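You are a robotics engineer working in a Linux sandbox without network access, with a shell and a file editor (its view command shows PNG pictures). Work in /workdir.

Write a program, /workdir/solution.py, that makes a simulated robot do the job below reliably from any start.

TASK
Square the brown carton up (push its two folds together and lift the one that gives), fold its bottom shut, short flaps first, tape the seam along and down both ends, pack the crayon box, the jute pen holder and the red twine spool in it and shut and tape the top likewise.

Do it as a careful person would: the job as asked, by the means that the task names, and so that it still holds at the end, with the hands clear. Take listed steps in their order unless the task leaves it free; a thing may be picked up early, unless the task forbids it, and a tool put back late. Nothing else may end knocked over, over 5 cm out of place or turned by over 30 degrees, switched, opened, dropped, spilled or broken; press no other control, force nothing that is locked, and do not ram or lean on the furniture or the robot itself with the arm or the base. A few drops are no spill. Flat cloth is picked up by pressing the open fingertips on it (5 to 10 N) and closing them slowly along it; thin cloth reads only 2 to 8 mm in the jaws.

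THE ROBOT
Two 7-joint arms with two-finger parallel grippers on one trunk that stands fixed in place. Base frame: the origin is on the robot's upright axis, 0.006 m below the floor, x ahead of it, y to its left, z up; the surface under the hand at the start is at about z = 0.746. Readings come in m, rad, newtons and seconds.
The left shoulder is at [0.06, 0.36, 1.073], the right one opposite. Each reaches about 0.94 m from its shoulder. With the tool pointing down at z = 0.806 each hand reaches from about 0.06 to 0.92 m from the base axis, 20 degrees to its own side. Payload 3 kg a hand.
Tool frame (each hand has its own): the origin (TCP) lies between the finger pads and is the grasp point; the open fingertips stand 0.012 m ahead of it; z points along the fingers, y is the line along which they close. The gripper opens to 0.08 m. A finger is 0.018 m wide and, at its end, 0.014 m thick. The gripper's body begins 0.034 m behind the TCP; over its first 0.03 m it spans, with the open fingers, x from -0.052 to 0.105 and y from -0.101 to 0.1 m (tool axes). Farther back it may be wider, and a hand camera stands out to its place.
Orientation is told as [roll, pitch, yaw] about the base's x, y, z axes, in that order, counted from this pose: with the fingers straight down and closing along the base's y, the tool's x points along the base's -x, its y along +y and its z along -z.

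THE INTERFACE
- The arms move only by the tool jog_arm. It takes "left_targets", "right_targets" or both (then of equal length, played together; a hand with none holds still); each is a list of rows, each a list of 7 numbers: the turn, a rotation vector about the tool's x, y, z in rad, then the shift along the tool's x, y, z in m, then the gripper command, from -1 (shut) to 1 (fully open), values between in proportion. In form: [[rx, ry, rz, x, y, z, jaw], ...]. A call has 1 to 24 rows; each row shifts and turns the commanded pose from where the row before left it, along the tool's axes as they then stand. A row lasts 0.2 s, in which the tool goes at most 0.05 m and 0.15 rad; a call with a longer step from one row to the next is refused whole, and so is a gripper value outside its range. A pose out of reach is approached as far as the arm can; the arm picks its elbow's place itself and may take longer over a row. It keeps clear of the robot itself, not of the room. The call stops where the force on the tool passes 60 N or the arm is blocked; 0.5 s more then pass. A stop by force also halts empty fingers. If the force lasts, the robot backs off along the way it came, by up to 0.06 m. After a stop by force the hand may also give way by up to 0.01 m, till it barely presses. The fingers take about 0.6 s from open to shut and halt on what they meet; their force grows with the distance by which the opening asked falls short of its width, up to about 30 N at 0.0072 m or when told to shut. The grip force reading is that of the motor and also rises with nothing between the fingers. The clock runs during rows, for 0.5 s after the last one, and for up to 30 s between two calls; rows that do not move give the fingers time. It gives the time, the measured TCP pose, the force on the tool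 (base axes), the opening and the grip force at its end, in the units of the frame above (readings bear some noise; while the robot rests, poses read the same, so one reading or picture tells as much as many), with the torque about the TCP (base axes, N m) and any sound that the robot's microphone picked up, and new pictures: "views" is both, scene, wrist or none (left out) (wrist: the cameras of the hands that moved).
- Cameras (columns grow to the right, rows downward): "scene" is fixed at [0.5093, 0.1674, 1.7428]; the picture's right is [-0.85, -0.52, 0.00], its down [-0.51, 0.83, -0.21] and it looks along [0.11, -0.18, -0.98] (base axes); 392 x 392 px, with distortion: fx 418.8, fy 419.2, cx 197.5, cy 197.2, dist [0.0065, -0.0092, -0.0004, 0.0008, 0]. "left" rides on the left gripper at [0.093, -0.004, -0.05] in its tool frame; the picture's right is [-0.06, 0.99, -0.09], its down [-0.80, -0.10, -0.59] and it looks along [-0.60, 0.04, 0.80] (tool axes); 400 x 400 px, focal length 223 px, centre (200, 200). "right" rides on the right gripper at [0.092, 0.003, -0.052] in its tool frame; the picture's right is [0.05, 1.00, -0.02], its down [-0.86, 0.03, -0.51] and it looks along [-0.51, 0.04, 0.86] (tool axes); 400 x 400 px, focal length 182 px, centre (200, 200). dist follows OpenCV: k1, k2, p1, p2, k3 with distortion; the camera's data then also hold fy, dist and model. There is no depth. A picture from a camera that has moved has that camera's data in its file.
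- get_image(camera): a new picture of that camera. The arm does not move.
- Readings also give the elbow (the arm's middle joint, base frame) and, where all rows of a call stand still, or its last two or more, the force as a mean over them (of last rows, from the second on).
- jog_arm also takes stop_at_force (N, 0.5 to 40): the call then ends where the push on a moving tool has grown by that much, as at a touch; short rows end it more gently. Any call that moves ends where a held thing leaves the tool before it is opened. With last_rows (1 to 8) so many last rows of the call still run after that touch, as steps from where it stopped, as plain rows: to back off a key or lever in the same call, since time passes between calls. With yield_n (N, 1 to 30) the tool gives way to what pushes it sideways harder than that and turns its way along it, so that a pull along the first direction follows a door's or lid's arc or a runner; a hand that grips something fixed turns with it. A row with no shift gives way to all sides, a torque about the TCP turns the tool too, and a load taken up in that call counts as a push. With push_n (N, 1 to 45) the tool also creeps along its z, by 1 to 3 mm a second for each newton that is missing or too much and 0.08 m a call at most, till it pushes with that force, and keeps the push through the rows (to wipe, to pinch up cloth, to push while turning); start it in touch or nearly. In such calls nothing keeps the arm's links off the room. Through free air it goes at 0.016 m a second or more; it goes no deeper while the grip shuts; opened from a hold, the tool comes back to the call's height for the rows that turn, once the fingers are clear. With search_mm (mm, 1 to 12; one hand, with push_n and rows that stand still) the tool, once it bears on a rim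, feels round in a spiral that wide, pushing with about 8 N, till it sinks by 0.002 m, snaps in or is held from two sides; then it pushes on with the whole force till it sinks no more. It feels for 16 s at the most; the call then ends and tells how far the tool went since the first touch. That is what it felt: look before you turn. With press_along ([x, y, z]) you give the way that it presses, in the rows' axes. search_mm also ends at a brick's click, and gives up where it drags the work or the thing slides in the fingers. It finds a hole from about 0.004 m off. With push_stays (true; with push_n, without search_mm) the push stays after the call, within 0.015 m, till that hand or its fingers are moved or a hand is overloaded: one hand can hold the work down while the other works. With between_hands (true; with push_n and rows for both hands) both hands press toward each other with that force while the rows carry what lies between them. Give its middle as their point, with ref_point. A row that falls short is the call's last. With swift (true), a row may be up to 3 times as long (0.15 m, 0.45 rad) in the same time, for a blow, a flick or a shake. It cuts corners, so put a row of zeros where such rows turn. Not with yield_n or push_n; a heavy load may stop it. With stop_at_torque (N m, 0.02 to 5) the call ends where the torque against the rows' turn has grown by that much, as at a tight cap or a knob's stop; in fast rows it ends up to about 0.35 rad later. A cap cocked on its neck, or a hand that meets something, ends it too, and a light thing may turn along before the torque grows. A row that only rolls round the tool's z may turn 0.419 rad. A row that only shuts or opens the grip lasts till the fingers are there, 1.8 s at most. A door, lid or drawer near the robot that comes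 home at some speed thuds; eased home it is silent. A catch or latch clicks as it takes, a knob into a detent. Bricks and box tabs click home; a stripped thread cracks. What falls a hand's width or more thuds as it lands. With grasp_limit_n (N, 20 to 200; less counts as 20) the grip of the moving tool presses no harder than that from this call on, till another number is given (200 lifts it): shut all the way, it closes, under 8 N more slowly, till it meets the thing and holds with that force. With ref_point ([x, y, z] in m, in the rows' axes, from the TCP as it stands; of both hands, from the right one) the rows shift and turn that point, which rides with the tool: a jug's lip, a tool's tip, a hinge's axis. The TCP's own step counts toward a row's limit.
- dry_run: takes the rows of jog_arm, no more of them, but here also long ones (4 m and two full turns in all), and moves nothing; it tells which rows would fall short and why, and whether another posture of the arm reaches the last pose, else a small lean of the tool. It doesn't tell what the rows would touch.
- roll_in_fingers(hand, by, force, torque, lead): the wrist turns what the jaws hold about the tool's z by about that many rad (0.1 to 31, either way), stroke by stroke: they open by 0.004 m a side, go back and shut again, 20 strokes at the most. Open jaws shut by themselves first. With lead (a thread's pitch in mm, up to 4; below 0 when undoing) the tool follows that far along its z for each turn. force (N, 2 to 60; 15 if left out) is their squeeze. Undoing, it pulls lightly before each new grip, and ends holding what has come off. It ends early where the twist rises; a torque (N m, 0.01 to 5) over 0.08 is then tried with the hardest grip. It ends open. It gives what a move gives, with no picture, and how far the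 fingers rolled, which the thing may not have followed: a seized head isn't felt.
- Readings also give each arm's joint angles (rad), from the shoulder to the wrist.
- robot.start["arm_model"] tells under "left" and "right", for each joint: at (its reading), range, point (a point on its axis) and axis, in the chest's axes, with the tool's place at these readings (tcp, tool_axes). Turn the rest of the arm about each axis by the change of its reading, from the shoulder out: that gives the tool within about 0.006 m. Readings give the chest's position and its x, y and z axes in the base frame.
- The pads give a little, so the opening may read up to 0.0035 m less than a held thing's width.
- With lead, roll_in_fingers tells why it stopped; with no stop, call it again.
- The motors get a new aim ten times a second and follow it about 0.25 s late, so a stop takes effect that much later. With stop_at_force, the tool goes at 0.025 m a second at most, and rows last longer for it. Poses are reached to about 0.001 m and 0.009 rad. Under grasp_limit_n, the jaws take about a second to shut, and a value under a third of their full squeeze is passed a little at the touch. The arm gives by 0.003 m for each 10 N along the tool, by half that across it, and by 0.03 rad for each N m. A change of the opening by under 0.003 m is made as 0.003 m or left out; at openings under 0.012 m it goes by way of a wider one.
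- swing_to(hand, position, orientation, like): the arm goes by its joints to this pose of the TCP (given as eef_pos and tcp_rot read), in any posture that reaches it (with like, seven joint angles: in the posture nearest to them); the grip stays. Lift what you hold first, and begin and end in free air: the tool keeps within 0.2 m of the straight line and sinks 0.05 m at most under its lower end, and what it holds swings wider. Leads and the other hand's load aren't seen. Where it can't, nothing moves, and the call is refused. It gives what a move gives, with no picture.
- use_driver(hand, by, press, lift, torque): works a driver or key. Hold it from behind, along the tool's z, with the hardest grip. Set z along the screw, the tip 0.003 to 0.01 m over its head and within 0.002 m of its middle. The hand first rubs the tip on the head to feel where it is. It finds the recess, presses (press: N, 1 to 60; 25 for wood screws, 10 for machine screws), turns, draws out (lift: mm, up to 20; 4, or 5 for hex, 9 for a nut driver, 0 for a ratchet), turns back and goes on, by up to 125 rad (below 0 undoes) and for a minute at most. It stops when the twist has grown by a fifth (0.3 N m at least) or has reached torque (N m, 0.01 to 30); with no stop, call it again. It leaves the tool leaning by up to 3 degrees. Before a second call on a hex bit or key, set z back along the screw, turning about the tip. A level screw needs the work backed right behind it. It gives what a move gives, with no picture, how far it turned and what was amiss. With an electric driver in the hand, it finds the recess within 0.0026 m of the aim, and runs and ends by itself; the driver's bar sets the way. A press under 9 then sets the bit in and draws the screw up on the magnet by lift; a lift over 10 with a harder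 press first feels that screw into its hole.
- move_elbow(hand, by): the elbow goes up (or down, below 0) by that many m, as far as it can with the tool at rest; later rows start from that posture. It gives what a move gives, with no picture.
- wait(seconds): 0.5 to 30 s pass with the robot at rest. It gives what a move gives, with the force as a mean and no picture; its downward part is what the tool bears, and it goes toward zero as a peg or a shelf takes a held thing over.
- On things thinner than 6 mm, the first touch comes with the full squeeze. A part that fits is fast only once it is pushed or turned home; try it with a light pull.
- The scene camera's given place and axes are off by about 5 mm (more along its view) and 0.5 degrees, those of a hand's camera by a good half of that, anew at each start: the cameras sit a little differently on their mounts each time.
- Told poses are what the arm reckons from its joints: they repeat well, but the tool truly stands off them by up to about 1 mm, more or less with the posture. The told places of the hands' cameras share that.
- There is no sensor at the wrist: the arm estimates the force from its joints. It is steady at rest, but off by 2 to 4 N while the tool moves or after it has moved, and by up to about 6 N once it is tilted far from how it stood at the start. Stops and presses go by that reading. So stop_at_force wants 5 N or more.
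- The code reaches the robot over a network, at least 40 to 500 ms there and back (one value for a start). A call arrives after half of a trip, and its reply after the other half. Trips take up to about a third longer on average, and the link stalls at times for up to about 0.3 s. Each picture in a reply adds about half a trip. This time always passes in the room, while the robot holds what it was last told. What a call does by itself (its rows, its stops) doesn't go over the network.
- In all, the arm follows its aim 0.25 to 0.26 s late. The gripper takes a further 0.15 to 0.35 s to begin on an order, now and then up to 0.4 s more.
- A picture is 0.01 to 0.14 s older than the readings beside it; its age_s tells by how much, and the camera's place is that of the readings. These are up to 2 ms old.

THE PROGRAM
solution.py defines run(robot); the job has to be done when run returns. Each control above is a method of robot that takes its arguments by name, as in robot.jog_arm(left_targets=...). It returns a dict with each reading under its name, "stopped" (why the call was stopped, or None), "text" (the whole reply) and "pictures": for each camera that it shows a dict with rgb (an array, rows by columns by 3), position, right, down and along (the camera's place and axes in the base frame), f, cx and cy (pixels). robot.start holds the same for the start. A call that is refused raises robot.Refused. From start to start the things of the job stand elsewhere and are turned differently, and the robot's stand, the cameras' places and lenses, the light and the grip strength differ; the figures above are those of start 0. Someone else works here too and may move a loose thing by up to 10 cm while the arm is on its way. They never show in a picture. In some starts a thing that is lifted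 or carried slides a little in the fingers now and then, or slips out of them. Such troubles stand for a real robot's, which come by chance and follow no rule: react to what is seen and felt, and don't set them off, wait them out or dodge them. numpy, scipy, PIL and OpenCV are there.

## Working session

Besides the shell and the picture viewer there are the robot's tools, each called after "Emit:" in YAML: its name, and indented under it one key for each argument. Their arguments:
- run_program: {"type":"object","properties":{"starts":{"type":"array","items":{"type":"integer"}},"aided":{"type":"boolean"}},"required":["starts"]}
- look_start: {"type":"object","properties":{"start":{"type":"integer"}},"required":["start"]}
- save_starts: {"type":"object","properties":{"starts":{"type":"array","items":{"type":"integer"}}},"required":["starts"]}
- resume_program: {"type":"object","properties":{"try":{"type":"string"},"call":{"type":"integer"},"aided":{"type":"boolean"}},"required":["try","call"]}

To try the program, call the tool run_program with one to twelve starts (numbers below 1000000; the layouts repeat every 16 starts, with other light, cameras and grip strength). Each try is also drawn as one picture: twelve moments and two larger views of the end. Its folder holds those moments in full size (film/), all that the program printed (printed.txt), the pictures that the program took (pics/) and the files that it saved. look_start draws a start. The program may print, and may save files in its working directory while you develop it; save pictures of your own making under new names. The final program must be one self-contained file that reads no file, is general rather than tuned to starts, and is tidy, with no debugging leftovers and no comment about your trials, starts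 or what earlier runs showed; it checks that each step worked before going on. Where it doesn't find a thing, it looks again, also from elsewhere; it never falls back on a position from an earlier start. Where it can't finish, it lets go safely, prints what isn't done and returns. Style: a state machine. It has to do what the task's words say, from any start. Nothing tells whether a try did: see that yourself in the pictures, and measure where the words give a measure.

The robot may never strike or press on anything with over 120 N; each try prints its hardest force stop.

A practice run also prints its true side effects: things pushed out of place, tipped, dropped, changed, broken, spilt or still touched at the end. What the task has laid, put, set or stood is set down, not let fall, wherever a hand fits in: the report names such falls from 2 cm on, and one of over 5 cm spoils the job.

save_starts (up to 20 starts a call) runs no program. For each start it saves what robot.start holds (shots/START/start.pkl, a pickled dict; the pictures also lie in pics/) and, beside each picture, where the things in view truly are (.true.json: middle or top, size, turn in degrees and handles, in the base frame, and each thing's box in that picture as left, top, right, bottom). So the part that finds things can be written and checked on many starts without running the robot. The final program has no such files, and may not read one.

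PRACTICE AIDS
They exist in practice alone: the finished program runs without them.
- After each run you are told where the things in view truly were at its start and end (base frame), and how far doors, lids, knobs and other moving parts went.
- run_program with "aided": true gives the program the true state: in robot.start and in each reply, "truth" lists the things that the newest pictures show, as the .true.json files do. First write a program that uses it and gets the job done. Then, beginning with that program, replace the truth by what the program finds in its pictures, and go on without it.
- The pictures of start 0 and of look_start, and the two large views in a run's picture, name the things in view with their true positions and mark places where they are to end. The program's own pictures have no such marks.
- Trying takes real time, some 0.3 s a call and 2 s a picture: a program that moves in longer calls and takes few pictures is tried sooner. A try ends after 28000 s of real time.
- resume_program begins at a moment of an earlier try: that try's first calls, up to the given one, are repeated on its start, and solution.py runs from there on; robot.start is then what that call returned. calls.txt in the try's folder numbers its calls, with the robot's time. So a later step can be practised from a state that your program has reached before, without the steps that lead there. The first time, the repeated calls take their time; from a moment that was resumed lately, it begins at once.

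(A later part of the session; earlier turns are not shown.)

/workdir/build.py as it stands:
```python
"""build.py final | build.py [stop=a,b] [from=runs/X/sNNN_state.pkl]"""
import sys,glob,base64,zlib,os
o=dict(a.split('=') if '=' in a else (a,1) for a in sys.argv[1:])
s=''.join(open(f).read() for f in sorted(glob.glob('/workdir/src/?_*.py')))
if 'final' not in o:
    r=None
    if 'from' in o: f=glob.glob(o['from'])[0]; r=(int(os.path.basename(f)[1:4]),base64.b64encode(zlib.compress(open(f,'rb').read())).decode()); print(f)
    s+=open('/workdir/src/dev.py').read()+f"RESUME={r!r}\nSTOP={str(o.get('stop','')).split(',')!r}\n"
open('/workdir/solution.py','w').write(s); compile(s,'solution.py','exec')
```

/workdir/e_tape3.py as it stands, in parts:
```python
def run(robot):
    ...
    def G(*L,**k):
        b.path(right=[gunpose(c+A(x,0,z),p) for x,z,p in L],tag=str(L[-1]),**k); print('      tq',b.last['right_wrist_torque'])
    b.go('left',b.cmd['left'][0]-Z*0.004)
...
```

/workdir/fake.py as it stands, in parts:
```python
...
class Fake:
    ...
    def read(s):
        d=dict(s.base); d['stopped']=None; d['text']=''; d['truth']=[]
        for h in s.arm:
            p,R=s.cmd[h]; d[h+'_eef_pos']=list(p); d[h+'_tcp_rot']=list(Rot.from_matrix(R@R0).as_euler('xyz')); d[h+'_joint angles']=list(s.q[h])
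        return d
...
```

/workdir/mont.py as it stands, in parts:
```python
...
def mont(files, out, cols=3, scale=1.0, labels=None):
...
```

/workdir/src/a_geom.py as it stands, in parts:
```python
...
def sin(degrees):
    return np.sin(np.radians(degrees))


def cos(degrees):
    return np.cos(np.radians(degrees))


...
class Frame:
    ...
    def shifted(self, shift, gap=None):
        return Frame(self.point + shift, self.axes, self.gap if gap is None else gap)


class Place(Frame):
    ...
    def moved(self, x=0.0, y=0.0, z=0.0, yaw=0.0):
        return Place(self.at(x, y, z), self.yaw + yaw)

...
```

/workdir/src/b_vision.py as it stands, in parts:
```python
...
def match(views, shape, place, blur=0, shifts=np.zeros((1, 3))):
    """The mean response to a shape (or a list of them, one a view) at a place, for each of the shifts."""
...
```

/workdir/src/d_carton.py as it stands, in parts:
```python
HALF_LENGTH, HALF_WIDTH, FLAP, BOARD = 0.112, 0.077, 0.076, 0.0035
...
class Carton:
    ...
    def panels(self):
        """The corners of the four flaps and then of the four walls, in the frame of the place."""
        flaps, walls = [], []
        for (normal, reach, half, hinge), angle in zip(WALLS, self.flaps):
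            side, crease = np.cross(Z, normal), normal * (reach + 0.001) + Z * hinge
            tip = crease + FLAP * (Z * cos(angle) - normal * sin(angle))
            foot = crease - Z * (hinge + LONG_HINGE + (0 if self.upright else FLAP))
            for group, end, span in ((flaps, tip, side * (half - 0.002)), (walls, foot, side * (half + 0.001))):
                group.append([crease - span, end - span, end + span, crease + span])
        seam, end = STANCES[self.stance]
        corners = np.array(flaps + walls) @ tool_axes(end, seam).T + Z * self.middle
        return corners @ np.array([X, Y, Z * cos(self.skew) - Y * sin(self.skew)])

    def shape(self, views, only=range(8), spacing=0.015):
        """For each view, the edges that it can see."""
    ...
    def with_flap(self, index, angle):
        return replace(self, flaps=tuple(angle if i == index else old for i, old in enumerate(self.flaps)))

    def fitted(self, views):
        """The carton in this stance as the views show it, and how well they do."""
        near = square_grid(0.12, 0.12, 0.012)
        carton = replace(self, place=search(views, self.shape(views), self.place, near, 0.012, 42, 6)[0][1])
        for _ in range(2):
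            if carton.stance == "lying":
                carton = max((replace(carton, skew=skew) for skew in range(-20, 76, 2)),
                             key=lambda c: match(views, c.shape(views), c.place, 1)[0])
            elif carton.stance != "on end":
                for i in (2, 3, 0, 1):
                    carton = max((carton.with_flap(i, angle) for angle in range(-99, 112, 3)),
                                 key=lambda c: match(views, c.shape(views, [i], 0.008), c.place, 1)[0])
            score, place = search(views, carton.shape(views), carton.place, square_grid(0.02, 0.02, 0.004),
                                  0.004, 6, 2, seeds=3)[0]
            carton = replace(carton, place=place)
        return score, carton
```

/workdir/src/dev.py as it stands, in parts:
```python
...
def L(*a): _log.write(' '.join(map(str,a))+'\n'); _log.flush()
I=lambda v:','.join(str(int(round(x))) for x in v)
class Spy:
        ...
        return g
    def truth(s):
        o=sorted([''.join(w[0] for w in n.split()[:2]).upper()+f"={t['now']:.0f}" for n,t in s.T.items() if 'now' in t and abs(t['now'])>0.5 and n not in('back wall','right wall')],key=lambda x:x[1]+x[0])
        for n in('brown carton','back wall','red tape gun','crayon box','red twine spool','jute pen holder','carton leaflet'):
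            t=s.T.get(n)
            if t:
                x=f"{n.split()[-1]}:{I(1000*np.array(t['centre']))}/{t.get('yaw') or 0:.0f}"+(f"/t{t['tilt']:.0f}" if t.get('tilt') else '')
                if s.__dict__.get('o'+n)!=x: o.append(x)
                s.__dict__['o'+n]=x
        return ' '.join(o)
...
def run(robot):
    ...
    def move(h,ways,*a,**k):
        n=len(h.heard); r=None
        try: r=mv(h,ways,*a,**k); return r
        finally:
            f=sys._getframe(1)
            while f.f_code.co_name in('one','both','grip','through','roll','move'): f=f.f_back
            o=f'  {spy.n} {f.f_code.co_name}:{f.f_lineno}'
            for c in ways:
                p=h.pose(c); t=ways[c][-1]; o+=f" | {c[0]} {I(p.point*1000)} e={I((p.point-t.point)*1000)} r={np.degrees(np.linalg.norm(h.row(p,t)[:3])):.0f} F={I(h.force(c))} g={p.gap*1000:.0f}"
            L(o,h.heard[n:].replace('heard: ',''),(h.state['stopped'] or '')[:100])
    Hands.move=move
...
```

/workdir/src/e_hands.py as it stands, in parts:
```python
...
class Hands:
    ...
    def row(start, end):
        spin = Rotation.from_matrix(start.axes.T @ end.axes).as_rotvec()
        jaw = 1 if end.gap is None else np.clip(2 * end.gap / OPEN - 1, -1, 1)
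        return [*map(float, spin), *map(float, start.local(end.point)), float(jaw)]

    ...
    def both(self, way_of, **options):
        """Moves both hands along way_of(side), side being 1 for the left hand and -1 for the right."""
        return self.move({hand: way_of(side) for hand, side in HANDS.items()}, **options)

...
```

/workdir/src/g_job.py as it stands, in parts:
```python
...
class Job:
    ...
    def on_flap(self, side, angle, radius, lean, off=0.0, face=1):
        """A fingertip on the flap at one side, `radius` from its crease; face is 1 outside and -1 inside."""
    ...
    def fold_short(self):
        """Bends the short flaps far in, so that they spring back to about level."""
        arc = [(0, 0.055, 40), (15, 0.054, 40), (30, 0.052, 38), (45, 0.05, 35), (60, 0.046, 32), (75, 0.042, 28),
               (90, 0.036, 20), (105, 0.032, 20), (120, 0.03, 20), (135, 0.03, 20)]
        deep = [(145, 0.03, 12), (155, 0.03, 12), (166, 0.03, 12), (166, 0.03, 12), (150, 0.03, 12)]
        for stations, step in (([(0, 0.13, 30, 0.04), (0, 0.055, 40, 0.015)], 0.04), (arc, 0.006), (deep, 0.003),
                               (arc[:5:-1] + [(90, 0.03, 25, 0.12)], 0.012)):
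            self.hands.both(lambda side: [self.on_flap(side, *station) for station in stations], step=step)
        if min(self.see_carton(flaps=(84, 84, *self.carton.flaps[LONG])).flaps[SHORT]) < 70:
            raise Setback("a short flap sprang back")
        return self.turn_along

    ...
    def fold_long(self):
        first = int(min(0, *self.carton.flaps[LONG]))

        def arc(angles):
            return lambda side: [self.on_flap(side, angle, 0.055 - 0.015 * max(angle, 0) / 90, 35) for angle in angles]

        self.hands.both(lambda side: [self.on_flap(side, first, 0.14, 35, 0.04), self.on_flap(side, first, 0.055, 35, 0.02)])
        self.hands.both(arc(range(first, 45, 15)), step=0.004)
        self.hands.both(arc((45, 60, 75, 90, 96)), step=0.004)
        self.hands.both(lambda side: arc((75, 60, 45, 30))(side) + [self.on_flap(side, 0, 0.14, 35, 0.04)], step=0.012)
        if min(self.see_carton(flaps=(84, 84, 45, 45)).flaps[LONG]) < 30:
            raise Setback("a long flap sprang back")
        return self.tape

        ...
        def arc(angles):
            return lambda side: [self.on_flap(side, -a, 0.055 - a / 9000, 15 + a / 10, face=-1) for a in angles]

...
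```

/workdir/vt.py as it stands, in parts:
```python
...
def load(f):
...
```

```bash
cd /workdir && sed -n '/== 63/,$p' runs/044_start17/log.txt | cut -c1-220; cat e_short.py
```

```text
== 63 stand_up t=107 LW=70 carton:580,-17,749/-90 wall:580,-67,894/0 leaflet:928,-21,880/-90
  64 roll_over:921 | l 580,126,866 e=0,0,0 r=0 F=-1,1,1 g=30 | r 578,-208,867 e=0,1,0 r=0 F=3,1,6 g=30  
  65 roll_over:923 | l 580,109,866 e=1,6,0 r=0 F=-3,10,-2 g=30 | r 579,-143,867 e=0,-4,1 r=0 F=2,-11,3 g=30  
  67 roll_over:924 | l 616,122,887 e=0,6,0 r=0 F=-1,8,-2 g=30 | r 615,-130,887 e=1,-4,0 r=0 F=1,-9,3 g=30  
  68 roll_over:926 | l 615,145,878 e=0,1,1 r=0 F=1,-2,-3 g=30 | r 615,-154,877 e=0,0,0 r=0 F=1,-1,3 g=30  
  69 roll_over:927 | l 615,180,1029 e=0,1,0 r=0 F=-1,-1,-2 g=30 | r 614,-188,1029 e=0,1,1 r=0 F=4,-1,2 g=30  
  70 rest:699 | l 447,150,1149 e=0,1,1 r=0 F=-1,-2,-2 g=80 | r 446,-158,1149 e=0,0,0 r=0 F=2,-1,1 g=80  
  > 74 fitted 0.55 across 573,-4,748/1.1 (0, 0, 0, 3) skew 0 moved -2,1 err 0,0
== 74 fold_short t=134 FT=1 LW=90 carton:496,-4,876/-90/t90 wall:650,-5,876/0 gun:580,-381,776/-41
  75 fold_short:989 | l 580,167,969 e=0,0,0 r=0 F=1,-1,-2 g=61 | r 586,-174,969 e=0,0,1 r=0 F=2,-3,2 g=60  
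  76 fold_short:989 | l 581,113,914 e=0,-3,2 r=0 F=1,-8,5 g=60 | r 585,-120,914 e=-1,3,2 r=0 F=0,2,6 g=61  
  77 fold_short:989 | l 581,118,911 e=0,-2,0 r=0 F=0,-3,0 g=59 | r 585,-125,911 e=0,2,0 r=0 F=0,0,4 g=60  
  78 fold_short:989 | l 581,114,1048 e=0,0,-1 r=0 F=0,-1,-1 g=59 | r 585,-122,1049 e=0,0,0 r=0 F=2,-1,2 g=60  
  79 rest:699 | l 442,147,1147 e=0,0,-1 r=0 F=-1,-1,0 g=80 | r 447,-160,1148 e=0,0,-1 r=0 F=1,-2,2 g=80  
  > 83 fitted 0.51 across 572,-6,748/-1.9 (96, 96, 0, 3) skew 0 moved -1,-2 err 0,-1
== 83 turn_along t=153 LB=94 RB=95 LW=87 carton:496,2,876/-92/t90 wall:649,-11,876/0
  84 swivel:956 | l 445,267,1148 e=-1,0,-1 r=0 F=0,-4,0 g=80 | r 495,-4,990 e=0,0,0 r=0 F=2,-2,2 g=60  
  85 swivel:958 | r 495,-3,990 e=0,0,0 r=0 F=0,-2,2 g=40  
  86 swivel:959 | r 495,-3,990 e=0,0,0 r=0 F=0,-2,2 g=3  
  87 swivel:961 | r 575,-82,990 e=0,0,0 r=0 F=1,-1,2 g=3  
  88 swivel:962 | r 575,-82,990 e=0,0,0 r=0 F=1,-1,1 g=50  
  89 swivel:963 | r 575,-82,1070 e=0,0,0 r=0 F=1,-1,1 g=50  
  90 rest:699 | l 446,148,1148 e=-1,0,0 r=0 F=-2,-1,1 g=80 | r 447,-158,1148 e=0,0,0 r=0 F=0,0,2 g=80  
  > 94 fitted 0.49 along 572,-3,748/0.1 (87, 78, 3, 0) skew 0 moved -3,2 err -1,2
== 94 fold_long t=175 LB=81 RB=87 LW=87 carton:570,-82,876/0/t90 wall:576,71,876/0
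  95 fold_long:1008 | l 573,111,995 e=1,1,-1 r=0 F=3,-1,0 g=60 | r 572,-116,995 e=0,0,0 r=0 F=2,-2,2 g=60  
  96 fold_long:1009 | l 575,70,990 e=3,9,4 r=0 F=-1,19,6 g=60 | r 575,-76,990 e=3,-9,4 r=0 F=0,-21,9 g=60  
  97 fold_long:1010 | l 582,71,982 e=10,29,39 r=0 F=-1,6,3 g=60 | r 582,-77,983 e=9,-30,39 r=0 F=0,-10,4 g=60  stopped in row 10 (right hand): the force on the tool passed its limit at 62 N (the readings are fro
EXC te)
  File "solution.py", line 1203, in step
    return st(j,state)
  File "solution.py", line 1125, in step
    return state()
  File "solution.py", line 1010, in fold_long
    self.hands.both(arc((45, 60, 75, 90, 96)), step=0.004)
    ~~~~~~~~~~~~~~~^^^^^^^^^^^^^^^^^^^^^^^^^^^^^^^^^^^^^^^
  File "solution.py", line 458, in both
    return self.move({hand: way_of(side) for hand, side in HANDS.items()}, **options)
           ~~~~~~~~~^^^^^^^^^^^^^^^^^^^^^^^^^^^^^^^^^^^^^^^^^^^^^^^^^^^^^^^^^^^^^^^^^
  File "solution.py", line 1173, in move
    try: r=mv(h,ways,*a,**k); return r
           ~~^^^^^^^^^^^^^^^
  File "solution.py", line 445, in move
    raise Setback(stopped or f"the {astray[0]} hand fell short")
<run_path>.Setback: stopped in row 10 (right hand): the force on the tool passed its limit at 62 N (the readings are from after the stop); the commanded pose is now the measured one

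== end 97 BB=21 FB=22 LB=82 RB=82 BT=2 LW=90 carton:575,-81,876/0/t90 wall:575,73,876/0
def run(robot):
    b=Bot(robot)
    zt=0.747; c=A(0.564,0.010,0.925); a=np.radians(-91); u=A(np.cos(a),np.sin(a),0); v=np.cross(Z,u)
    def short(s,th,r,al,off=0,ga=22,gap=0.06,vo=-0.004):
        n=s*u; t=np.radians(th)
        R=rot(np.cross(Z,n),al)@rot(Z,s*ga)@frame(-Z,-v)
        d=Z*np.cos(t)-n*np.sin(t); m=n*np.cos(t)+Z*np.sin(t)
        return touch(R,gap,c+n*0.112+v*vo+d*r+m*(0.002+off),m,s)
    S=lambda *a,**k:(short(-1,*a,**k),short(1,*a,**k))
    b.two([((b.cmd['left'][0]-u*0.03+Z*0.1,None),(b.cmd['right'][0]+u*0.03+Z*0.1,None)),S(0,0.07,45,0.04),S(0,0.055,40,0.01)],tag='pre');b.tr(None)
    b.two([S(0,0.055,40),S(15,0.054,40),S(30,0.052,38),S(45,0.05,35),S(60,0.046,32),S(75,0.042,28),S(90,0.036,20)],step=0.006,tag='90');b.tr(None)
    b.two([S(105,0.032,20),S(120,0.03,20)],step=0.006,tag='120');b.tr(None)
    b.two([S(105,0.032,20),S(90,0.036,20),S(75,0.042,28),S(60,0.046,32),S(45,0.05,35)],step=0.006,tag='45');b.tr(None)
    b.two([S(60,0.046,32),S(75,0.042,28),S(90,0.036,20),S(105,0.032,20),S(120,0.03,20),S(135,0.03,20)],step=0.006,tag='135');b.tr(None)
    for th in (145,155,165):
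        b.two([S(th,0.03,12)],step=0.003,tag=str(th));b.tr(None)
    b.two([S(135,0.03,20),S(105,0.03,18),S(90,0.036,20),S(75,0.042,28),S(60,0.046,32),S(45,0.05,35)],step=0.006,tag='45');b.tr(None)
    b.two([S(90,0.03,25,0.12)],tag='up');b.tr(name='s2')
    b.save()
```

```bash
cd /workdir && cat runs/025_start1/printed.txt | cut -c1-260 | tail -40; ls runs/044_start17 runs/044_start17/film | head -80; cat mont.py last.sh
```

```text
runs/044_start17:
calls.txt
film
film.png
log.txt
p002.pkl
p003.pkl
p004.pkl
p008.pkl
p009.pkl
p015.pkl
p025.pkl
p036.pkl
p037.pkl
p044.pkl
p045.pkl
p049.pkl
p050.pkl
p062.pkl
p063.pkl
p073.pkl
p074.pkl
p082.pkl
p083.pkl
p093.pkl
p094.pkl
pics
printed.txt
s000_survey.pkl
s009_feel_table.pkl
s012_make_room.pkl
s022_make_room.pkl
s032_make_room.pkl
s032_slide.pkl
s040_slide.pkl
s045_make_room.pkl
s045_slide.pkl
s050_square.pkl
s063_stand_up.pkl
s074_fold_short.pkl
s083_turn_along.pkl
s094_fold_long.pkl
solution.py

runs/044_start17/film:
00_0s.png
01_7s.png
02_28s.png
03_39s.png
04_51s.png
05_69s.png
06_81s.png
07_106s.png
08_121s.png
09_143s.png
10_169s.png
11_184s.png
import sys, cv2, numpy as np
def mont(files, out, cols=3, scale=1.0, labels=None):
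    ims=[cv2.imread(f) if isinstance(f,str) else f for f in files]
    h=max(i.shape[0] for i in ims); w=max(i.shape[1] for i in ims)
    rows=(len(ims)+cols-1)//cols
    M=np.zeros((rows*h,cols*w,3),np.uint8)
    for k,i in enumerate(ims):
        r,c=divmod(k,cols); M[r*h:r*h+i.shape[0],c*w:c*w+i.shape[1]]=i
    if scale!=1: M=cv2.resize(M,None,fx=scale,fy=scale,interpolation=cv2.INTER_CUBIC if scale>1 else cv2.INTER_AREA)
    if labels:
        for k,l in enumerate(labels):
            r,c=divmod(k,cols); cv2.putText(M,str(l),(int(c*w*scale)+3,int(r*h*scale)+14),0,0.45,(0,255,255),1)
    cv2.imwrite(out,M)
if __name__=='__main__':
    fs=sys.argv[4:]
    mont(fs,sys.argv[1],int(sys.argv[2]),float(sys.argv[3]),['/'.join(f.split('/')[-3:]) for f in fs] if len(fs)>1 else None)
ls -d /workdir/runs/*|sort -V|tail -1
```

```bash
cd /workdir && ls runs/025_start1; cat runs/025_start1/log.txt | cut -c1-250 | tail -40; python3 mont.py v/a.png 3 1 runs/044_start17/film/09_143s.png runs/044_start17/pics/082*.png runs/044_start17/pics/083*.png
```

```text
calls.txt
film
film.png
log.txt
pics
printed.txt
s2.pkl
s2.png
solution.py
state.pkl
[pre] t=60  | l 576,175,967 e=0,0,0 r=0 F=1,0,2 g=60 | r 570,-156,967 e=0,0,0 r=0 F=-1,-1,-1 g=60 
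 T  LW=93 RW=93
[90] t=64  | l 577,121,933 e=1,-1,3 r=1 F=3,-2,5 g=60 | r 572,-101,932 e=0,1,2 r=1 F=0,2,8 g=60 
 T  LB=83 RB=84 BT=1 LW=90 RW=90
[120] t=66  | l 576,124,920 e=0,-3,3 r=1 F=0,-5,7 g=61 | r 572,-106,920 e=0,2,2 r=1 F=-1,4,7 g=61 
 T  LB=110 RB=112 BT=1 LW=90 RW=90
[45] t=69  | l 576,124,952 e=0,0,-1 r=0 F=0,0,-1 g=60 | r 572,-105,953 e=0,0,0 r=0 F=1,0,-2 g=60 
 T  LB=56 RB=56 BT=1 LW=89 RW=89
[135] t=72  | l 577,128,914 e=1,-1,3 r=1 F=0,-1,8 g=60 | r 572,-109,914 e=0,1,2 r=0 F=-2,2,6 g=60 
 T  LB=128 RB=129 BT=1 LW=89 RW=89
[145] t=73  | l 576,130,913 e=0,-2,1 r=1 F=2,-6,4 g=60 | r 572,-111,914 e=0,1,2 r=1 F=0,4,4 g=60 
 T  LB=138 RB=139 BT=1 LW=89 RW=89
[155] t=74  | l 576,133,909 e=0,-2,2 r=0 F=-1,-4,6 g=60 | r 572,-114,909 e=0,1,2 r=0 F=0,5,4 g=60 
 T  LB=148 RB=149 BT=1 LW=89 RW=89
[165] t=75  | l 577,137,904 e=1,-2,1 r=0 F=0,-3,4 g=60 | r 572,-117,905 e=0,2,1 r=0 F=0,4,5 g=60 
 T  LB=160 RB=159 BT=1 LW=89 RW=89
[45] t=78  | l 576,124,952 e=0,0,-1 r=0 F=1,0,-1 g=60 | r 572,-105,953 e=0,-1,-1 r=0 F=0,1,-4 g=60 
 T  LB=84 RB=84 LW=88 RW=88
[up] t=80  | l 576,128,1047 e=0,0,0 r=0 F=1,-1,0 g=60 | r 572,-110,1046 e=0,-2,-1 r=1 F=0,0,0 g=60 
 T s2 LB=84 RB=84 FT=1 LW=88 RW=88 carton:487,14,876 yaw -92.0 tilt 90[ WARN:0@0.012] global loadsave.cpp:275 findDecoder imread_('runs/044_start17/pics/082*.png'): can't open/read file: check file path/integrity
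[ WARN:0@0.012] global loadsave.cpp:275 findDecoder imread_('runs/044_start17/pics/083*.png'): can't open/read file: check file path/integrity
Traceback (most recent call last):
  File "/workdir/mont.py", line 16, in <module>
    mont(fs,sys.argv[1],int(sys.argv[2]),float(sys.argv[3]),['/'.join(f.split('/')[-3:]) for f in fs] if len(fs)>1 else None)
    ~~~~^^^^^^^^^^^^^^^^^^^^^^^^^^^^^^^^^^^^^^^^^^^^^^^^^^^^^^^^^^^^^^^^^^^^^^^^^^^^^^^^^^^^^^^^^^^^^^^^^^^^^^^^^^^^^^^^^^^^^
  File "/workdir/mont.py", line 4, in mont
    h=max(i.shape[0] for i in ims); w=max(i.shape[1] for i in ims)
  File "/workdir/mont.py", line 4, in <genexpr>
    h=max(i.shape[0] for i in ims); w=max(i.shape[1] for i in ims)
          ^^^^^^^
AttributeError: 'NoneType' object has no attribute 'shape'
```

View /workdir/v/a.png

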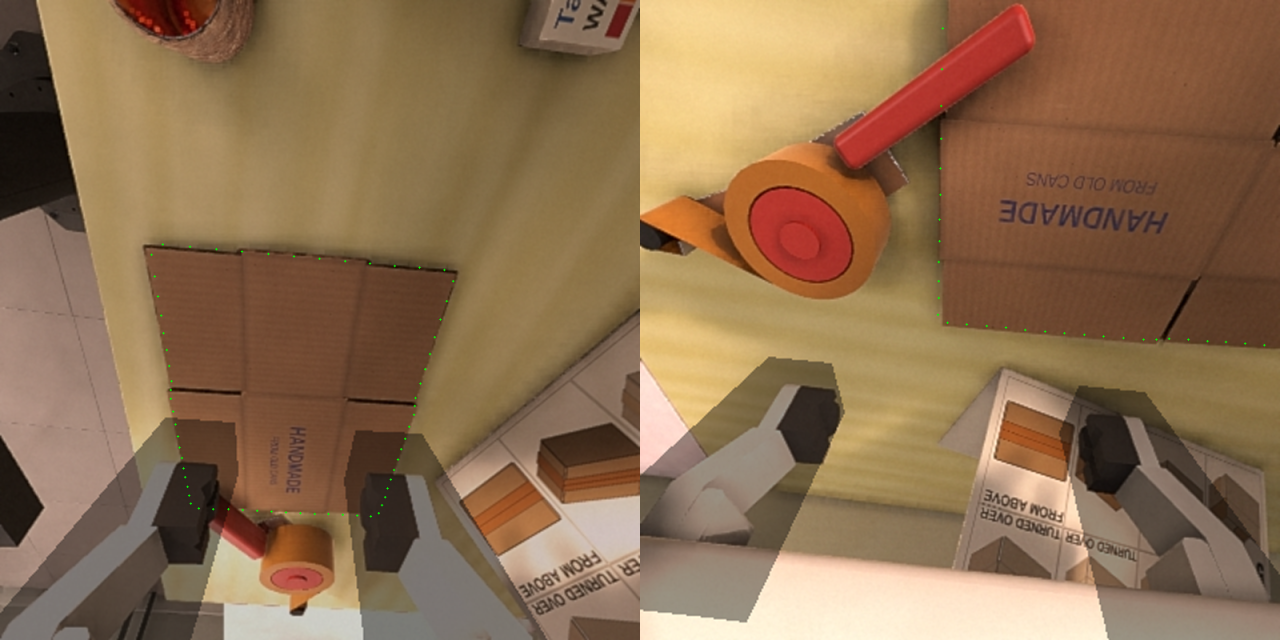

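```bash
cd /workdir && python3 - <<'E'
import re
p='src/dev.py'; s=open(p).read()
s=s.replace("""L(o,h.heard[n:].replace('heard: ',''),(h.state['stopped'] or '')[:100])""","""L(o,h.heard[n:].replace('heard: ',''),(h.state['stopped'] or '').replace('stopped in ','').replace('the force on the tool ','')[:60],spy.truth(True))""")
s=s.replace("""    def truth(s):
        o=sorted(""","""    def truth(s,new=False):
        o=sorted(""")
s=s.replace("""        for n in('brown carton','back wall',""","""        old,s.old=s.__dict__.get('old',[]),list(o)
        if new: o=[x for x in o if x not in old and abs(int(x[3:]))>2]
        for n in('brown carton','back wall',""")
s=s.replace("""                if s.__dict__.get('o'+n)!=x: o.append(x)
                s.__dict__['o'+n]=x""","""                v=np.r_[1000*np.array(t['centre']),t.get('yaw') or 0,t.get('tilt') or 0]
                if abs(v-s.__dict__.get('o'+n,0)).max()>(3.5 if new else 1): o.append(x); s.__dict__['o'+n]=v""")
open(p,'w').write(s)
p='src/g_job.py'; s=open(p).read()
s=s.replace("""        deep = [(145, 0.03, 12), (155, 0.03, 12), (166, 0.03, 12), (166, 0.03, 12), (150, 0.03, 12)]
        for stations, step in (([(0, 0.13, 30, 0.04), (0, 0.055, 40, 0.015)], 0.04), (arc, 0.006), (deep, 0.003),
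                               (arc[:5:-1] + [(90, 0.03, 25, 0.12)], 0.012)):""","""        deep = [(145, 0.03, 12), (155, 0.03, 12), (166, 0.03, 8), (172, 0.03, 4), (178, 0.03, 0), (184, 0.03, 0), (166, 0.03, 8), (150, 0.03, 12)]
        for stations, step in (([(0, 0.13, 30, 0.04), (0, 0.055, 40, 0.015)], 0.04), (arc, 0.006), *(([d], 0.003) for d in deep),
                               (arc[:5:-1] + [(90, 0.03, 25, 0.12)], 0.012)):""")
open(p,'w').write(s)
E
python3 build.py from=runs/044_start17/s074_fold_short.pkl stop=tape
```

```text
runs/044_start17/s074_fold_short.pkl
```

Emit:
resume_program:
  try: "044_start17"
  call: 74
  aided: true

```text
start 17: the program ran to its end; ended at 198 s after 36 calls; force stops 0; side effects: none; picture: runs/045_start17/film.png
truly, at the start (base frame, m): brown carton middle [0.614, 0.016, 0.749], turned -86.0 degrees; crayon box middle [0.757, 0.284, 0.76], turned -97.0 degrees; brown carton inside top [0.567, 0.013, 0.825], turned -86.0 degrees; jute pen holder middle [0.503, 0.285, 0.783], turned 88.0 degrees; red twine spool middle [0.667, 0.366, 0.768], turned -141.0 degrees; brown carton back bottom flap middle [0.534, -0.14, 0.758], turned to 0.0 degrees (shut 90.0, open 0.0); brown carton front bottom flap middle [0.523, 0.01, 0.749], turned to 0.0 degrees (shut 90.0, open 0.0); brown carton left bottom flap middle [0.524, 0.045, 0.755], turned to 0.0 degrees (shut 90.0, open 0.0); brown carton right bottom flap middle [0.54, -0.174, 0.751], turned to -0.0 degrees (shut 90.0, open 0.0); brown carton back wall middle [0.625, -0.133, 0.758], turned to 178.0 degrees (shut 90.0, open 0.0); brown carton left wall middle [0.611, 0.051, 0.755], turned to 2.0 degrees (shut 90.0, open 0.0); brown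 carton right wall middle [0.627, -0.168, 0.751], turned to 2.0 degrees (shut 90.0, open 0.0)
truly, at the end (base frame, m): brown carton middle [0.569, -0.083, 0.876], turned 0.0 degrees; crayon box middle [0.757, 0.284, 0.76], turned -97.0 degrees; jute pen holder middle [0.495, 0.433, 0.783], turned 88.0 degrees; red twine spool middle [0.667, 0.366, 0.768], turned -141.0 degrees; brown carton front bottom flap middle [0.569, -0.057, 0.957], turned to 42.7 degrees (shut 90.0, open 0.0); brown carton back bottom flap middle [0.576, 0.045, 0.957], turned to 42.2 degrees (shut 90.0, open 0.0); brown carton left bottom flap middle [0.498, -0.008, 0.916], turned to 104.3 degrees (shut 90.0, open 0.0); brown carton left wall middle [0.461, -0.006, 0.876], turned to 87.3 degrees (shut 90.0, open 0.0); brown carton back wall middle [0.576, 0.071, 0.876], turned to 92.7 degrees (shut 90.0, open 0.0); brown carton right bottom flap middle [0.648, -0.005, 0.916], turned to 104.7 degrees (shut 90.0, open 0.0); brown carton left top flap middle [0.461, -0.006, 0.789], turned to -0.0 degrees (shut 90.0, open 0.0); brown carton front top flap middle [0.569, -0.083, 0.785], turned to 0.5 degrees (shut 90.0, open 0.0); brown carton back top flap middle [0.576, 0.07, 0.785], turned to 0.6 degrees (shut 90.0, open 0.0)
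truly, parts that move: brown carton back bottom flap turns from 90 (shut) to 0 (open) degrees: 0 at the start, 0 to 86.2 on the way, 42.2 at the end; brown carton front bottom flap turns from 90 (shut) to 0 (open) degrees: 0 at the start, 0 to 87.2 on the way, 42.7 at the end; brown carton left bottom flap turns from 90 (shut) to 0 (open) degrees: 0 at the start, 0 to 172 on the way, 104.3 at the end; brown carton right bottom flap turns from 90 (shut) to 0 (open) degrees: -0 at the start, -0 to 172 on the way, 104.7 at the end; brown carton back wall turns from 90 (shut) to 0 (open) degrees: 178 at the start, 86.6 to 178 on the way, 92.7 at the end; brown carton left wall turns from 90 (shut) to 0 (open) degrees: 2 at the start, 2 to 93.4 on the way, 87.3 at the end; brown carton right wall turns from 90 (shut) to 0 (open) degrees: 2 at the start, 2 to 93.4 on the way, 87.3 at the end; brown carton left top flap turns from 90 (shut) to 0 (open) degrees: 0 at the start, 0 to 0 on the way, -0 at the end
```

```bash
cd /workdir && cat $(./last.sh)/log.txt | cut -c1-230
```

```text
== 74 fold_short t=134 FT=1 LW=90 carton:496,-4,876/-90/t90 wall:650,-5,876/0 box:757,284,760/-97 spool:667,366,768/-141 holder:495,433,783/88
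  75 fold_short:989 | l 580,166,969 e=-1,0,0 r=0 F=0,-1,0 g=61 | r 587,-174,969 e=0,0,1 r=0 F=1,-2,3 g=60   
  76 fold_short:989 | l 581,113,914 e=0,-3,1 r=0 F=2,-7,4 g=60 | r 585,-120,914 e=-1,4,1 r=0 F=0,3,4 g=61   LB=126 RB=125 LW=88 wall:650,-9,876/0
  77 fold_short:989 | l 581,114,914 e=0,-3,1 r=0 F=1,-9,2 g=60 | r 585,-123,914 e=0,3,1 r=0 F=3,4,4 g=61   LB=135 RB=136 LW=87 carton:496,0,876/-91/t90
  78 fold_short:989 | l 581,118,910 e=0,-3,2 r=0 F=1,-8,5 g=59 | r 585,-126,910 e=-1,2,1 r=0 F=0,3,8 g=61   LB=146 RB=146
  79 fold_short:989 | l 581,123,909 e=0,-2,2 r=0 F=2,-6,5 g=59 | r 585,-130,909 e=-1,3,2 r=1 F=0,2,4 g=61   LB=160 RB=157
  80 fold_short:989 | l 581,126,910 e=0,-2,2 r=0 F=3,-8,4 g=59 | r 585,-132,910 e=-1,3,2 r=0 F=-2,4,8 g=61   LB=166 RB=164
  81 fold_short:989 | l 581,127,911 e=1,-2,2 r=0 F=1,-7,5 g=59 | r 586,-135,910 e=0,3,2 r=0 F=-1,3,7 g=60   LB=172 RB=170 LW=86
  82 fold_short:989 | l 581,128,911 e=1,-5,3 r=1 F=1,-12,5 g=60 | r 586,-136,910 e=0,5,3 r=0 F=0,8,8 g=61   RB=172
  83 fold_short:989 | l 581,124,908 e=0,-1,1 r=0 F=-1,-4,4 g=59 | r 586,-131,908 e=0,2,1 r=0 F=2,0,5 g=60   LB=162 RB=159
  84 fold_short:989 | l 580,118,910 e=-1,-1,-1 r=0 F=0,-4,0 g=59 | r 585,-126,910 e=0,1,-1 r=0 F=0,2,3 g=60   LB=147 RB=147 LW=85
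  85 fold_short:989 | l 581,115,1049 e=0,1,0 r=0 F=1,-2,-2 g=59 | r 586,-122,1048 e=0,0,0 r=0 F=3,-2,1 g=60   LB=110 RB=111 LW=87
  86 rest:699 | l 442,147,1148 e=0,0,0 r=0 F=1,-2,1 g=80 | r 448,-159,1148 e=1,1,0 r=0 F=0,-2,2 g=80   
  > 90 fitted 0.51 across 574,-6,748/-1.2 (111, 111, 0, 3) skew 0 moved 0,-2 err 1,-2
== 90 turn_along t=158 LB=110 RB=111 FT=1 LW=87
  91 swivel:956 | l 445,267,1148 e=0,0,0 r=0 F=0,-2,0 g=80 | r 497,-5,990 e=1,0,0 r=0 F=1,-2,2 g=60   
  92 swivel:958 | r 497,-5,990 e=1,0,0 r=0 F=1,-3,2 g=40   
  93 swivel:959 | r 497,-5,990 e=1,0,0 r=0 F=0,-3,2 g=3   
  94 swivel:961 | r 575,-83,990 e=0,-1,0 r=0 F=0,-2,1 g=3   carton:569,-83,876/0/t90 wall:576,70,876/0
  95 swivel:962 | r 575,-83,990 e=0,-1,0 r=0 F=0,-3,2 g=50   LB=107 RB=107
  96 swivel:963 | r 575,-82,1070 e=0,0,0 r=0 F=0,-2,2 g=50   
  97 rest:699 | l 447,148,1148 e=1,0,0 r=0 F=0,1,1 g=80 | r 447,-158,1148 e=0,0,-1 r=0 F=0,-2,2 g=80   
  > 101 fitted 0.50 along 571,-5,748/0.0 (108, 105, 3, 0) skew 0 moved -4,0 err -1,2
== 101 fold_long t=179 LB=107 RB=107 BT=1 LW=87
  102 fold_long:1008 | l 571,109,995 e=-1,0,0 r=0 F=0,0,-1 g=60 | r 571,-118,995 e=0,0,0 r=0 F=2,-2,2 g=60   
  103 fold_long:1009 | l 572,63,988 e=1,4,1 r=0 F=2,7,3 g=60 | r 573,-72,987 e=1,-3,1 r=0 F=2,-8,6 g=60   BB=24 FB=27
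  104 fold_long:1010 | l 571,36,948 e=0,-3,4 r=0 F=-1,-6,8 g=60 | r 571,-46,948 e=0,2,4 r=0 F=2,6,10 g=60   BB=86 FB=87 LB=106
  105 fold_long:1011 | l 571,130,1080 e=0,1,0 r=0 F=0,-2,-2 g=60 | r 571,-139,1080 e=0,-1,0 r=0 F=-1,-1,2 g=60   BB=42 FB=43 LB=104 RB=105
  106 rest:699 | l 443,150,1149 e=0,2,1 r=0 F=-1,-2,0 g=80 | r 442,-160,1149 e=0,-2,0 r=0 F=1,-1,2 g=80   
  > 110 fitted 0.45 along 572,-4,748/-0.2 (-63, 102, 45, 42) skew 0 moved 1,1 err 0,2
== 110 tape t=197 BB=42 FB=43 LB=104 RB=105 BT=1 LW=87
== end 110 BB=42 FB=43 LB=104 RB=105 BT=1 LW=87
```

```bash
cd /workdir
python3 - <<'E'
p='src/dev.py'; s=open(p).read()
s=s.replace("""g={p.gap*1000:.0f}\"""","""g={p.gap*1000:.0f}"+(f" T={np.array(h.state[c+'_wrist_torque'])@p.axes[:,2]:.2f}" if 0.018<p.gap<0.026 else '')""")
s=s.replace("""e={I((p.point-t.point)*1000)} r={np.degrees(np.linalg.norm(h.row(p,t)[:3])):.0f} F=""",""""+(f"e={I((p.point-t.point)*1000)} r={np.degrees(np.linalg.norm(h.row(p,t)[:3])):.0f} " if np.abs(np.array(h.row(p,t)[:6])*(.1,.1,.1,1,1,1)).max()>0.0025 else '')+f"F=""")
open(p,'w').write(s)
p='src/g_job.py'; s=open(p).read()
s=s.replace("""        deep = [(145, 0.03, 12), (155, 0.03, 12), (166, 0.03, 8), (172, 0.03, 4), (178, 0.03, 0), (184, 0.03, 0), (166, 0.03, 8), (150, 0.03, 12)]
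        for stations, step in (([(0, 0.13, 30, 0.04), (0, 0.055, 40, 0.015)], 0.04), (arc, 0.006), *(([d], 0.003) for d in deep),
                               (arc[:5:-1] + [(90, 0.03, 25, 0.12)], 0.012)):""","""        deep = [(150, 0.03, 12), (166, 0.03, 8), (180, 0.03, 0)]
        for stations, step in (([(0, 0.13, 30, 0.04), (0, 0.055, 40, 0.015)], 0.04), (arc, 0.006), (deep, 0.003),
                               ((arc + deep)[:5:-1] + [(90, 0.03, 25, 0.12)], 0.012)):""")
s=s.replace("flaps=(84, 84, *self","flaps=(95, 95, *self").replace("flaps=(84, 84, 45, 45)","flaps=(90, 90, 45, 45)")
s=s.replace("""        def arc(angles):
            return lambda side: [self.on_flap(side, angle, 0.055 - 0.015 * max(angle, 0) / 90, 35) for angle in angles]
""","""        unskew = -1.2 * HALF_WIDTH * sin(self.carton.skew) * self.carton.place.ahead

        def arc(angles, shift=0):
            return lambda side: [self.on_flap(side, angle, 0.055 - 0.015 * max(angle, 0) / 90, 35).shifted(side * shift)
                                 for angle in angles]
""")
s=s.replace("""        self.hands.both(arc(range(first, 45, 15)), step=0.004)
        self.hands.both(arc((45, 60, 75, 90, 96)), step=0.004)
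        self.hands.both(lambda side: arc((75, 60, 45, 30))(side)""","""        self.hands.both(arc([*range(first, 45, 15), 50]), step=0.004, stop_at_force=22)
        self.hands.both(arc((60, 75, 90, 97), unskew), step=0.004)
        self.hands.both(lambda side: arc((75, 60, 45, 30), unskew)(side)""")
open(p,'w').write(s)
p='src/d_carton.py'; s=open(p).read()
s=s.replace("""        return corners @ np.array([X, Y, Z * cos(self.skew) - Y * sin(self.skew)])
""","""        across = np.cross(end, seam)
        return corners + (corners @ across)[..., None] * (across * (cos(self.skew) - 1) + seam * sin(self.skew))
""")
s=s.replace("""            elif carton.stance != "on end":
                for i in (2, 3, 0, 1):
                    carton = max((carton.with_flap(i, angle) for angle in range(-99, 112, 3)),
                                 key=lambda c: match(views, c.shape(views, [i], 0.008), c.place, 1)[0])
""","""            elif carton.stance != "on end":
                for i in (2, 3, 0, 1):
                    carton = max((carton.with_flap(i, angle) for angle in range(-99, 121, 3)),
                                 key=lambda c: match(views, c.shape(views, [i], 0.008), c.place, 1)[0]
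                                 + 0.08 * (abs(c.flaps[i] - self.flaps[i]) < 25))
                carton = max((replace(carton, skew=skew, place=carton.place.moved(yaw=yaw))
                              for skew in range(-8, 9) for yaw in np.arange(-3, 3.1, 0.75)),
                             key=lambda c: match(views, c.shape(views), c.place)[0])
""")
open(p,'w').write(s)
E
python3 build.py from=runs/045_start17/s090_turn_along.pkl stop=tip_on_end
```

```text
runs/045_start17/s090_turn_along.pkl
```

Emit:
resume_program:
  try: "045_start17"
  call: 90
  aided: true

```text
start 17: the program ran to its end; ended at 294 s after 59 calls; force stops 0; side effects: none; picture: runs/046_start17/film.png
truly, at the start (base frame, m): brown carton middle [0.614, 0.016, 0.749], turned -86.0 degrees; crayon box middle [0.757, 0.284, 0.76], turned -97.0 degrees; brown carton inside top [0.567, 0.013, 0.825], turned -86.0 degrees; jute pen holder middle [0.503, 0.285, 0.783], turned 88.0 degrees; red twine spool middle [0.667, 0.366, 0.768], turned -141.0 degrees; brown carton back bottom flap middle [0.534, -0.14, 0.758], turned to 0.0 degrees (shut 90.0, open 0.0); brown carton front bottom flap middle [0.523, 0.01, 0.749], turned to 0.0 degrees (shut 90.0, open 0.0); brown carton left bottom flap middle [0.524, 0.045, 0.755], turned to 0.0 degrees (shut 90.0, open 0.0); brown carton right bottom flap middle [0.54, -0.174, 0.751], turned to -0.0 degrees (shut 90.0, open 0.0); brown carton back wall middle [0.625, -0.133, 0.758], turned to 178.0 degrees (shut 90.0, open 0.0); brown carton left wall middle [0.611, 0.051, 0.755], turned to 2.0 degrees (shut 90.0, open 0.0); brown carton right wall middle [0.627, -0.168, 0.751], turned to 2.0 degrees (shut 90.0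, open 0.0)
truly, at the end (base frame, m): brown carton middle [0.573, -0.083, 0.876], turned 1.0 degrees; crayon box middle [0.757, 0.284, 0.76], turned -97.0 degrees; brown carton inside top [0.571, -0.006, 0.923], turned 1.0 degrees; jute pen holder middle [0.495, 0.433, 0.783], turned 88.0 degrees; red twine spool middle [0.667, 0.366, 0.768], turned -141.0 degrees; brown carton front bottom flap middle [0.572, -0.045, 0.929], turned to 90.5 degrees (shut 90.0, open 0.0); brown carton left bottom flap middle [0.5, -0.009, 0.92], turned to 97.8 degrees (shut 90.0, open 0.0); brown carton back bottom flap middle [0.577, 0.033, 0.929], turned to 90.6 degrees (shut 90.0, open 0.0); brown carton left wall middle [0.463, -0.008, 0.876], turned to 87.4 degrees (shut 90.0, open 0.0); brown carton back wall middle [0.576, 0.071, 0.876], turned to 92.6 degrees (shut 90.0, open 0.0); brown carton right bottom flap middle [0.649, -0.003, 0.919], turned to 99.9 degrees (shut 90.0, open 0.0); brown carton left top flap middle [0.463, -0.008, 0.789], turned to -0.0 degrees (shut 90.0, open 0.0); brown carton front top flap middle [0.573, -0.083, 0.785], turned to 0.4 degrees (shut 90.0, open 0.0); brown carton back top flap middle [0.576, 0.07, 0.785], turned to 1.3 degrees (shut 90.0, open 0.0); brown carton right wall middle [0.686, -0.004, 0.876], turned to 87.4 degrees (shut 90.0, open 0.0)
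truly, parts that move: brown carton back bottom flap turns from 90 (shut) to 0 (open) degrees: 0 at the start, 0 to 90.6 on the way, 90.6 at the end; brown carton front bottom flap turns from 90 (shut) to 0 (open) degrees: 0 at the start, -0.4 to 90.5 on the way, 90.5 at the end; brown carton left bottom flap turns from 90 (shut) to 0 (open) degrees: 0 at the start, 0 to 172 on the way, 97.8 at the end; brown carton right bottom flap turns from 90 (shut) to 0 (open) degrees: -0 at the start, -0 to 172 on the way, 99.9 at the end; brown carton back wall turns from 90 (shut) to 0 (open) degrees: 178 at the start, 90.5 to 178 on the way, 92.6 at the end; brown carton left wall turns from 90 (shut) to 0 (open) degrees: 2 at the start, 2 to 89.5 on the way, 87.4 at the end; brown carton right wall turns from 90 (shut) to 0 (open) degrees: 2 at the start, 2 to 89.5 on the way, 87.4 at the end; brown carton left top flap turns from 90 (shut) to 0 (open) degrees: -0 at the start, -0 to -0 on the way, -0 at the end
```

```bash
cd /workdir && cat $(./last.sh)/log.txt | tail -n +8| cut -c1-200
```

```text
  97 rest:704 | l 447,148,1148 F=1,0,1 g=80 | r 446,-158,1148 F=0,0,4 g=80   
  > 101 fitted 0.53 along 573,-5,748/0.5 (111, 105, 0, 0) skew 2 moved -2,0 err -1,1
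== 101 fold_long t=179 LB=109 RB=109 BT=1 LW=87
  102 fold_long:1016 | l 571,109,996 F=0,1,0 g=60 | r 574,-118,995 F=1,-2,3 g=60   
  103 fold_long:1017 | l 573,46,977 e=1,1,5 r=0 F=-2,0,7 g=60 | r 574,-56,977 e=1,-1,5 r=0 F=2,-2,10 g=60   BB=44 FB=46
  104 fold_long:1018 | l 569,36,949 e=0,-4,6 r=0 F=3,-8,10 g=60 | r 576,-46,948 e=0,3,5 r=1 F=2,7,10 g=60   BB=86 FB=87 LB=102 RB=104
  105 fold_long:1019 | l 571,129,1080 F=0,-3,-2 g=60 | r 574,-139,1080 F=3,-1,3 g=60   BB=42 FB=43 RB=101
  106 rest:704 | l 442,147,1149 F=0,-1,-1 g=80 | r 447,-159,1149 F=1,-2,1 g=80   
  > 110 fitted 0.49 along 573,-6,748/1.2 (108, 102, 42, 45) skew 2 moved 0,-2 err -1,0
== 110 tape t=198 BB=42 FB=43 LB=102 RB=101 FT=1 LW=87
  111 tape:1076 | l 440,267,1149 F=2,-4,-1 g=80   
  113 take:845 | r 536,-363,908 F=1,-1,3 g=60   gun:580,-381,776/-41
  > 114 find tape gun 0.71 537,-365,748/-40.0
  > 114 polish 537,-365,748/-40.1 []
  115 take:848 | r 537,-365,777 F=0,-2,2 g=60   
  116 take:849 | r 536,-365,777 F=0,-3,2 g=22 T=0.08   
  117 tape:1079 | r 537,-365,827 F=0,-2,-2 g=22 T=-0.09   gun:581,-380,825/-40
  119 tape:1081 | r 760,-2,1192 F=2,-2,-3 g=22 T=0.20   gun:774,-1,1147/180/t90 leaflet:928,-21,880/-90
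  120 hold_seam:1059 | l 503,-9,1003 F=-1,0,1 g=80   gun:773,-1,1146/-180/t90
  121 hold_seam:1060 | l 504,-9,943 e=2,-1,9 r=0 F=-1,-1,18 g=78   BB=91 FB=90 LB=99
  122 tape:1084 | r 760,-2,1057 F=2,0,0 g=22 T=0.34   gun:773,-1,1011/-179/t90
  123 tape:1085 | r 745,-3,1057 F=6,-2,-1 g=22 T=-0.38   RB=100 gun:759,-1,1012/-179/t90
  124 tape:1086 | r 760,-2,1101 F=7,-1,-3 g=22 T=-0.20 rip, rip  gun:770,-1,1055/-178/t90
  125 tape:1087 | r 747,-4,1120 e=3,-1,7 r=2 F=10,0,8 g=22 T=-0.75 rip  LB=98 gun:759,-2,1074/178/t90
  126 tape:1088 | r 654,-4,1128 e=0,1,4 r=0 F=2,0,7 g=22 T=0.40 rip, rip  gun:671,-2,1084/140/t90
  127 leave_seam:1064 | l 498,232,1054 F=-2,-3,1 g=80   gun:671,-2,1083/152/t90
  128 tape:1090 | r 482,-7,1130 e=1,1,4 r=0 F=3,-1,7 g=22 T=0.16 rip, rip, rip, rip  gun:507,-6,1090/1/t90
  129 tape:1091 | r 344,-11,1074 F=2,-2,-1 g=22 T=0.21 rip  gun:389,-9,1064/1/t90
  130 hold_seam:1059 | l 633,-6,1004 F=-1,0,-1 g=80   
  131 hold_seam:1060 | l 633,-6,943 e=0,-1,9 r=0 F=-3,-1,18 g=80   
  133 tape:1093 | r 303,-12,1048 F=4,-1,-2 g=22 T=0.45   gun:350,-10,1041/1/t90
  134 tape:1094 | r 312,-11,1048 e=-2,1,1 r=2 F=-8,-1,-2 g=22 T=1.55 rip  gun:358,-9,1038/1/t90
  135 tape:1095 | r 311,-11,1001 e=-3,1,0 r=2 F=-3,-1,-3 g=22 T=1.46 rip  gun:357,-9,991/1/t90
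  136 tape:1096 | r 373,-9,1049 e=-4,2,2 r=2 F=-10,-1,2 g=22 T=1.51 snap  gun:411,-7,1021/0/t90
  137 tape:1097 | r 345,-10,1048 F=2,0,-3 g=22 T=0.59   gun:384,-9,1022/0/t90
  138 tape:1098 | r 529,-307,1079 F=2,-2,-2 g=22 T=-0.05   gun:573,-289,1077/1/t1
  139 leave_seam:1064 | l 628,236,1054 F=-1,-1,1 g=80   
  140 tape:1101 | r 538,-364,1057 F=2,-1,-3 g=22 T=-0.05   gun:583,-379,1055/-40/t1
  141 put:855 | r 538,-365,790 F=1,-3,-2 g=22 T=0.16   gun:582,-380,788/-40/t1
  142 put:856 | r 537,-365,778 F=0,0,1 g=22 T=0.20   gun:582,-379,776/-40
  143 put:857 | r 537,-364,777 F=0,0,3 g=36   
  144 put:858 | r 537,-365,978 F=1,-2,3 g=36   
  145 rest:704 | l 441,144,1148 F=0,-1,0 g=80 | r 449,-162,1149 F=1,0,1 g=80   
  > 149 fitted 0.45 along 574,-6,748/1.8 (84, 84, 108, 108) skew 2 moved 1,1 err -1,0
== 149 tip_on_end t=293 BB=91 FB=90 LB=98 RB=100 BT=1 LW=87 carton:573,-83,876/1/t90
== end 149 BB=91 FB=90 LB=98 RB=100 BT=1 LW=87
```

```bash
cd /workdir && ls runs/046_start17/pics | tail -6; cat > pv.py <<'E'
"""pv.py RUN call,call,.. [scale] [cols]: montage of the program's pictures -> v/a.png"""
import sys,glob,pickle,cv2,numpy as np
from mont import mont
d=glob.glob(f'/workdir/runs/{sys.argv[1]}*')[0]
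ims=[];ls=[]
for c in sys.argv[2].split(','):
    if c[0]=='f': f=glob.glob(f'{d}/film/{int(c[1:]):02d}_*')[0]; im=cv2.imread(f); ims.append(cv2.resize(im,None,fx=400/im.shape[0],fy=400/im.shape[0],interpolation=cv2.INTER_AREA)); ls.append(f[-12:]); continue
    s,cam,p,t,T=pickle.load(open(f'{d}/p{int(c):03d}.pkl','rb')); ims.append(np.ascontiguousarray(np.uint8(p['rgb'])[...,::-1])); ls.append(f'{c} {s} {cam}')
mont(ims,'/workdir/v/a.png',int(sys.argv[4]) if len(sys.argv)>4 else min(3,len(ims)),float(sys.argv[3]) if len(sys.argv)>3 else 1,ls)
E
python3 pv.py 046 148,149,f11 1.2
```

```text
143_right.json
143_right.png
183_left.json
183_left.png
184_right.json
184_right.png
```

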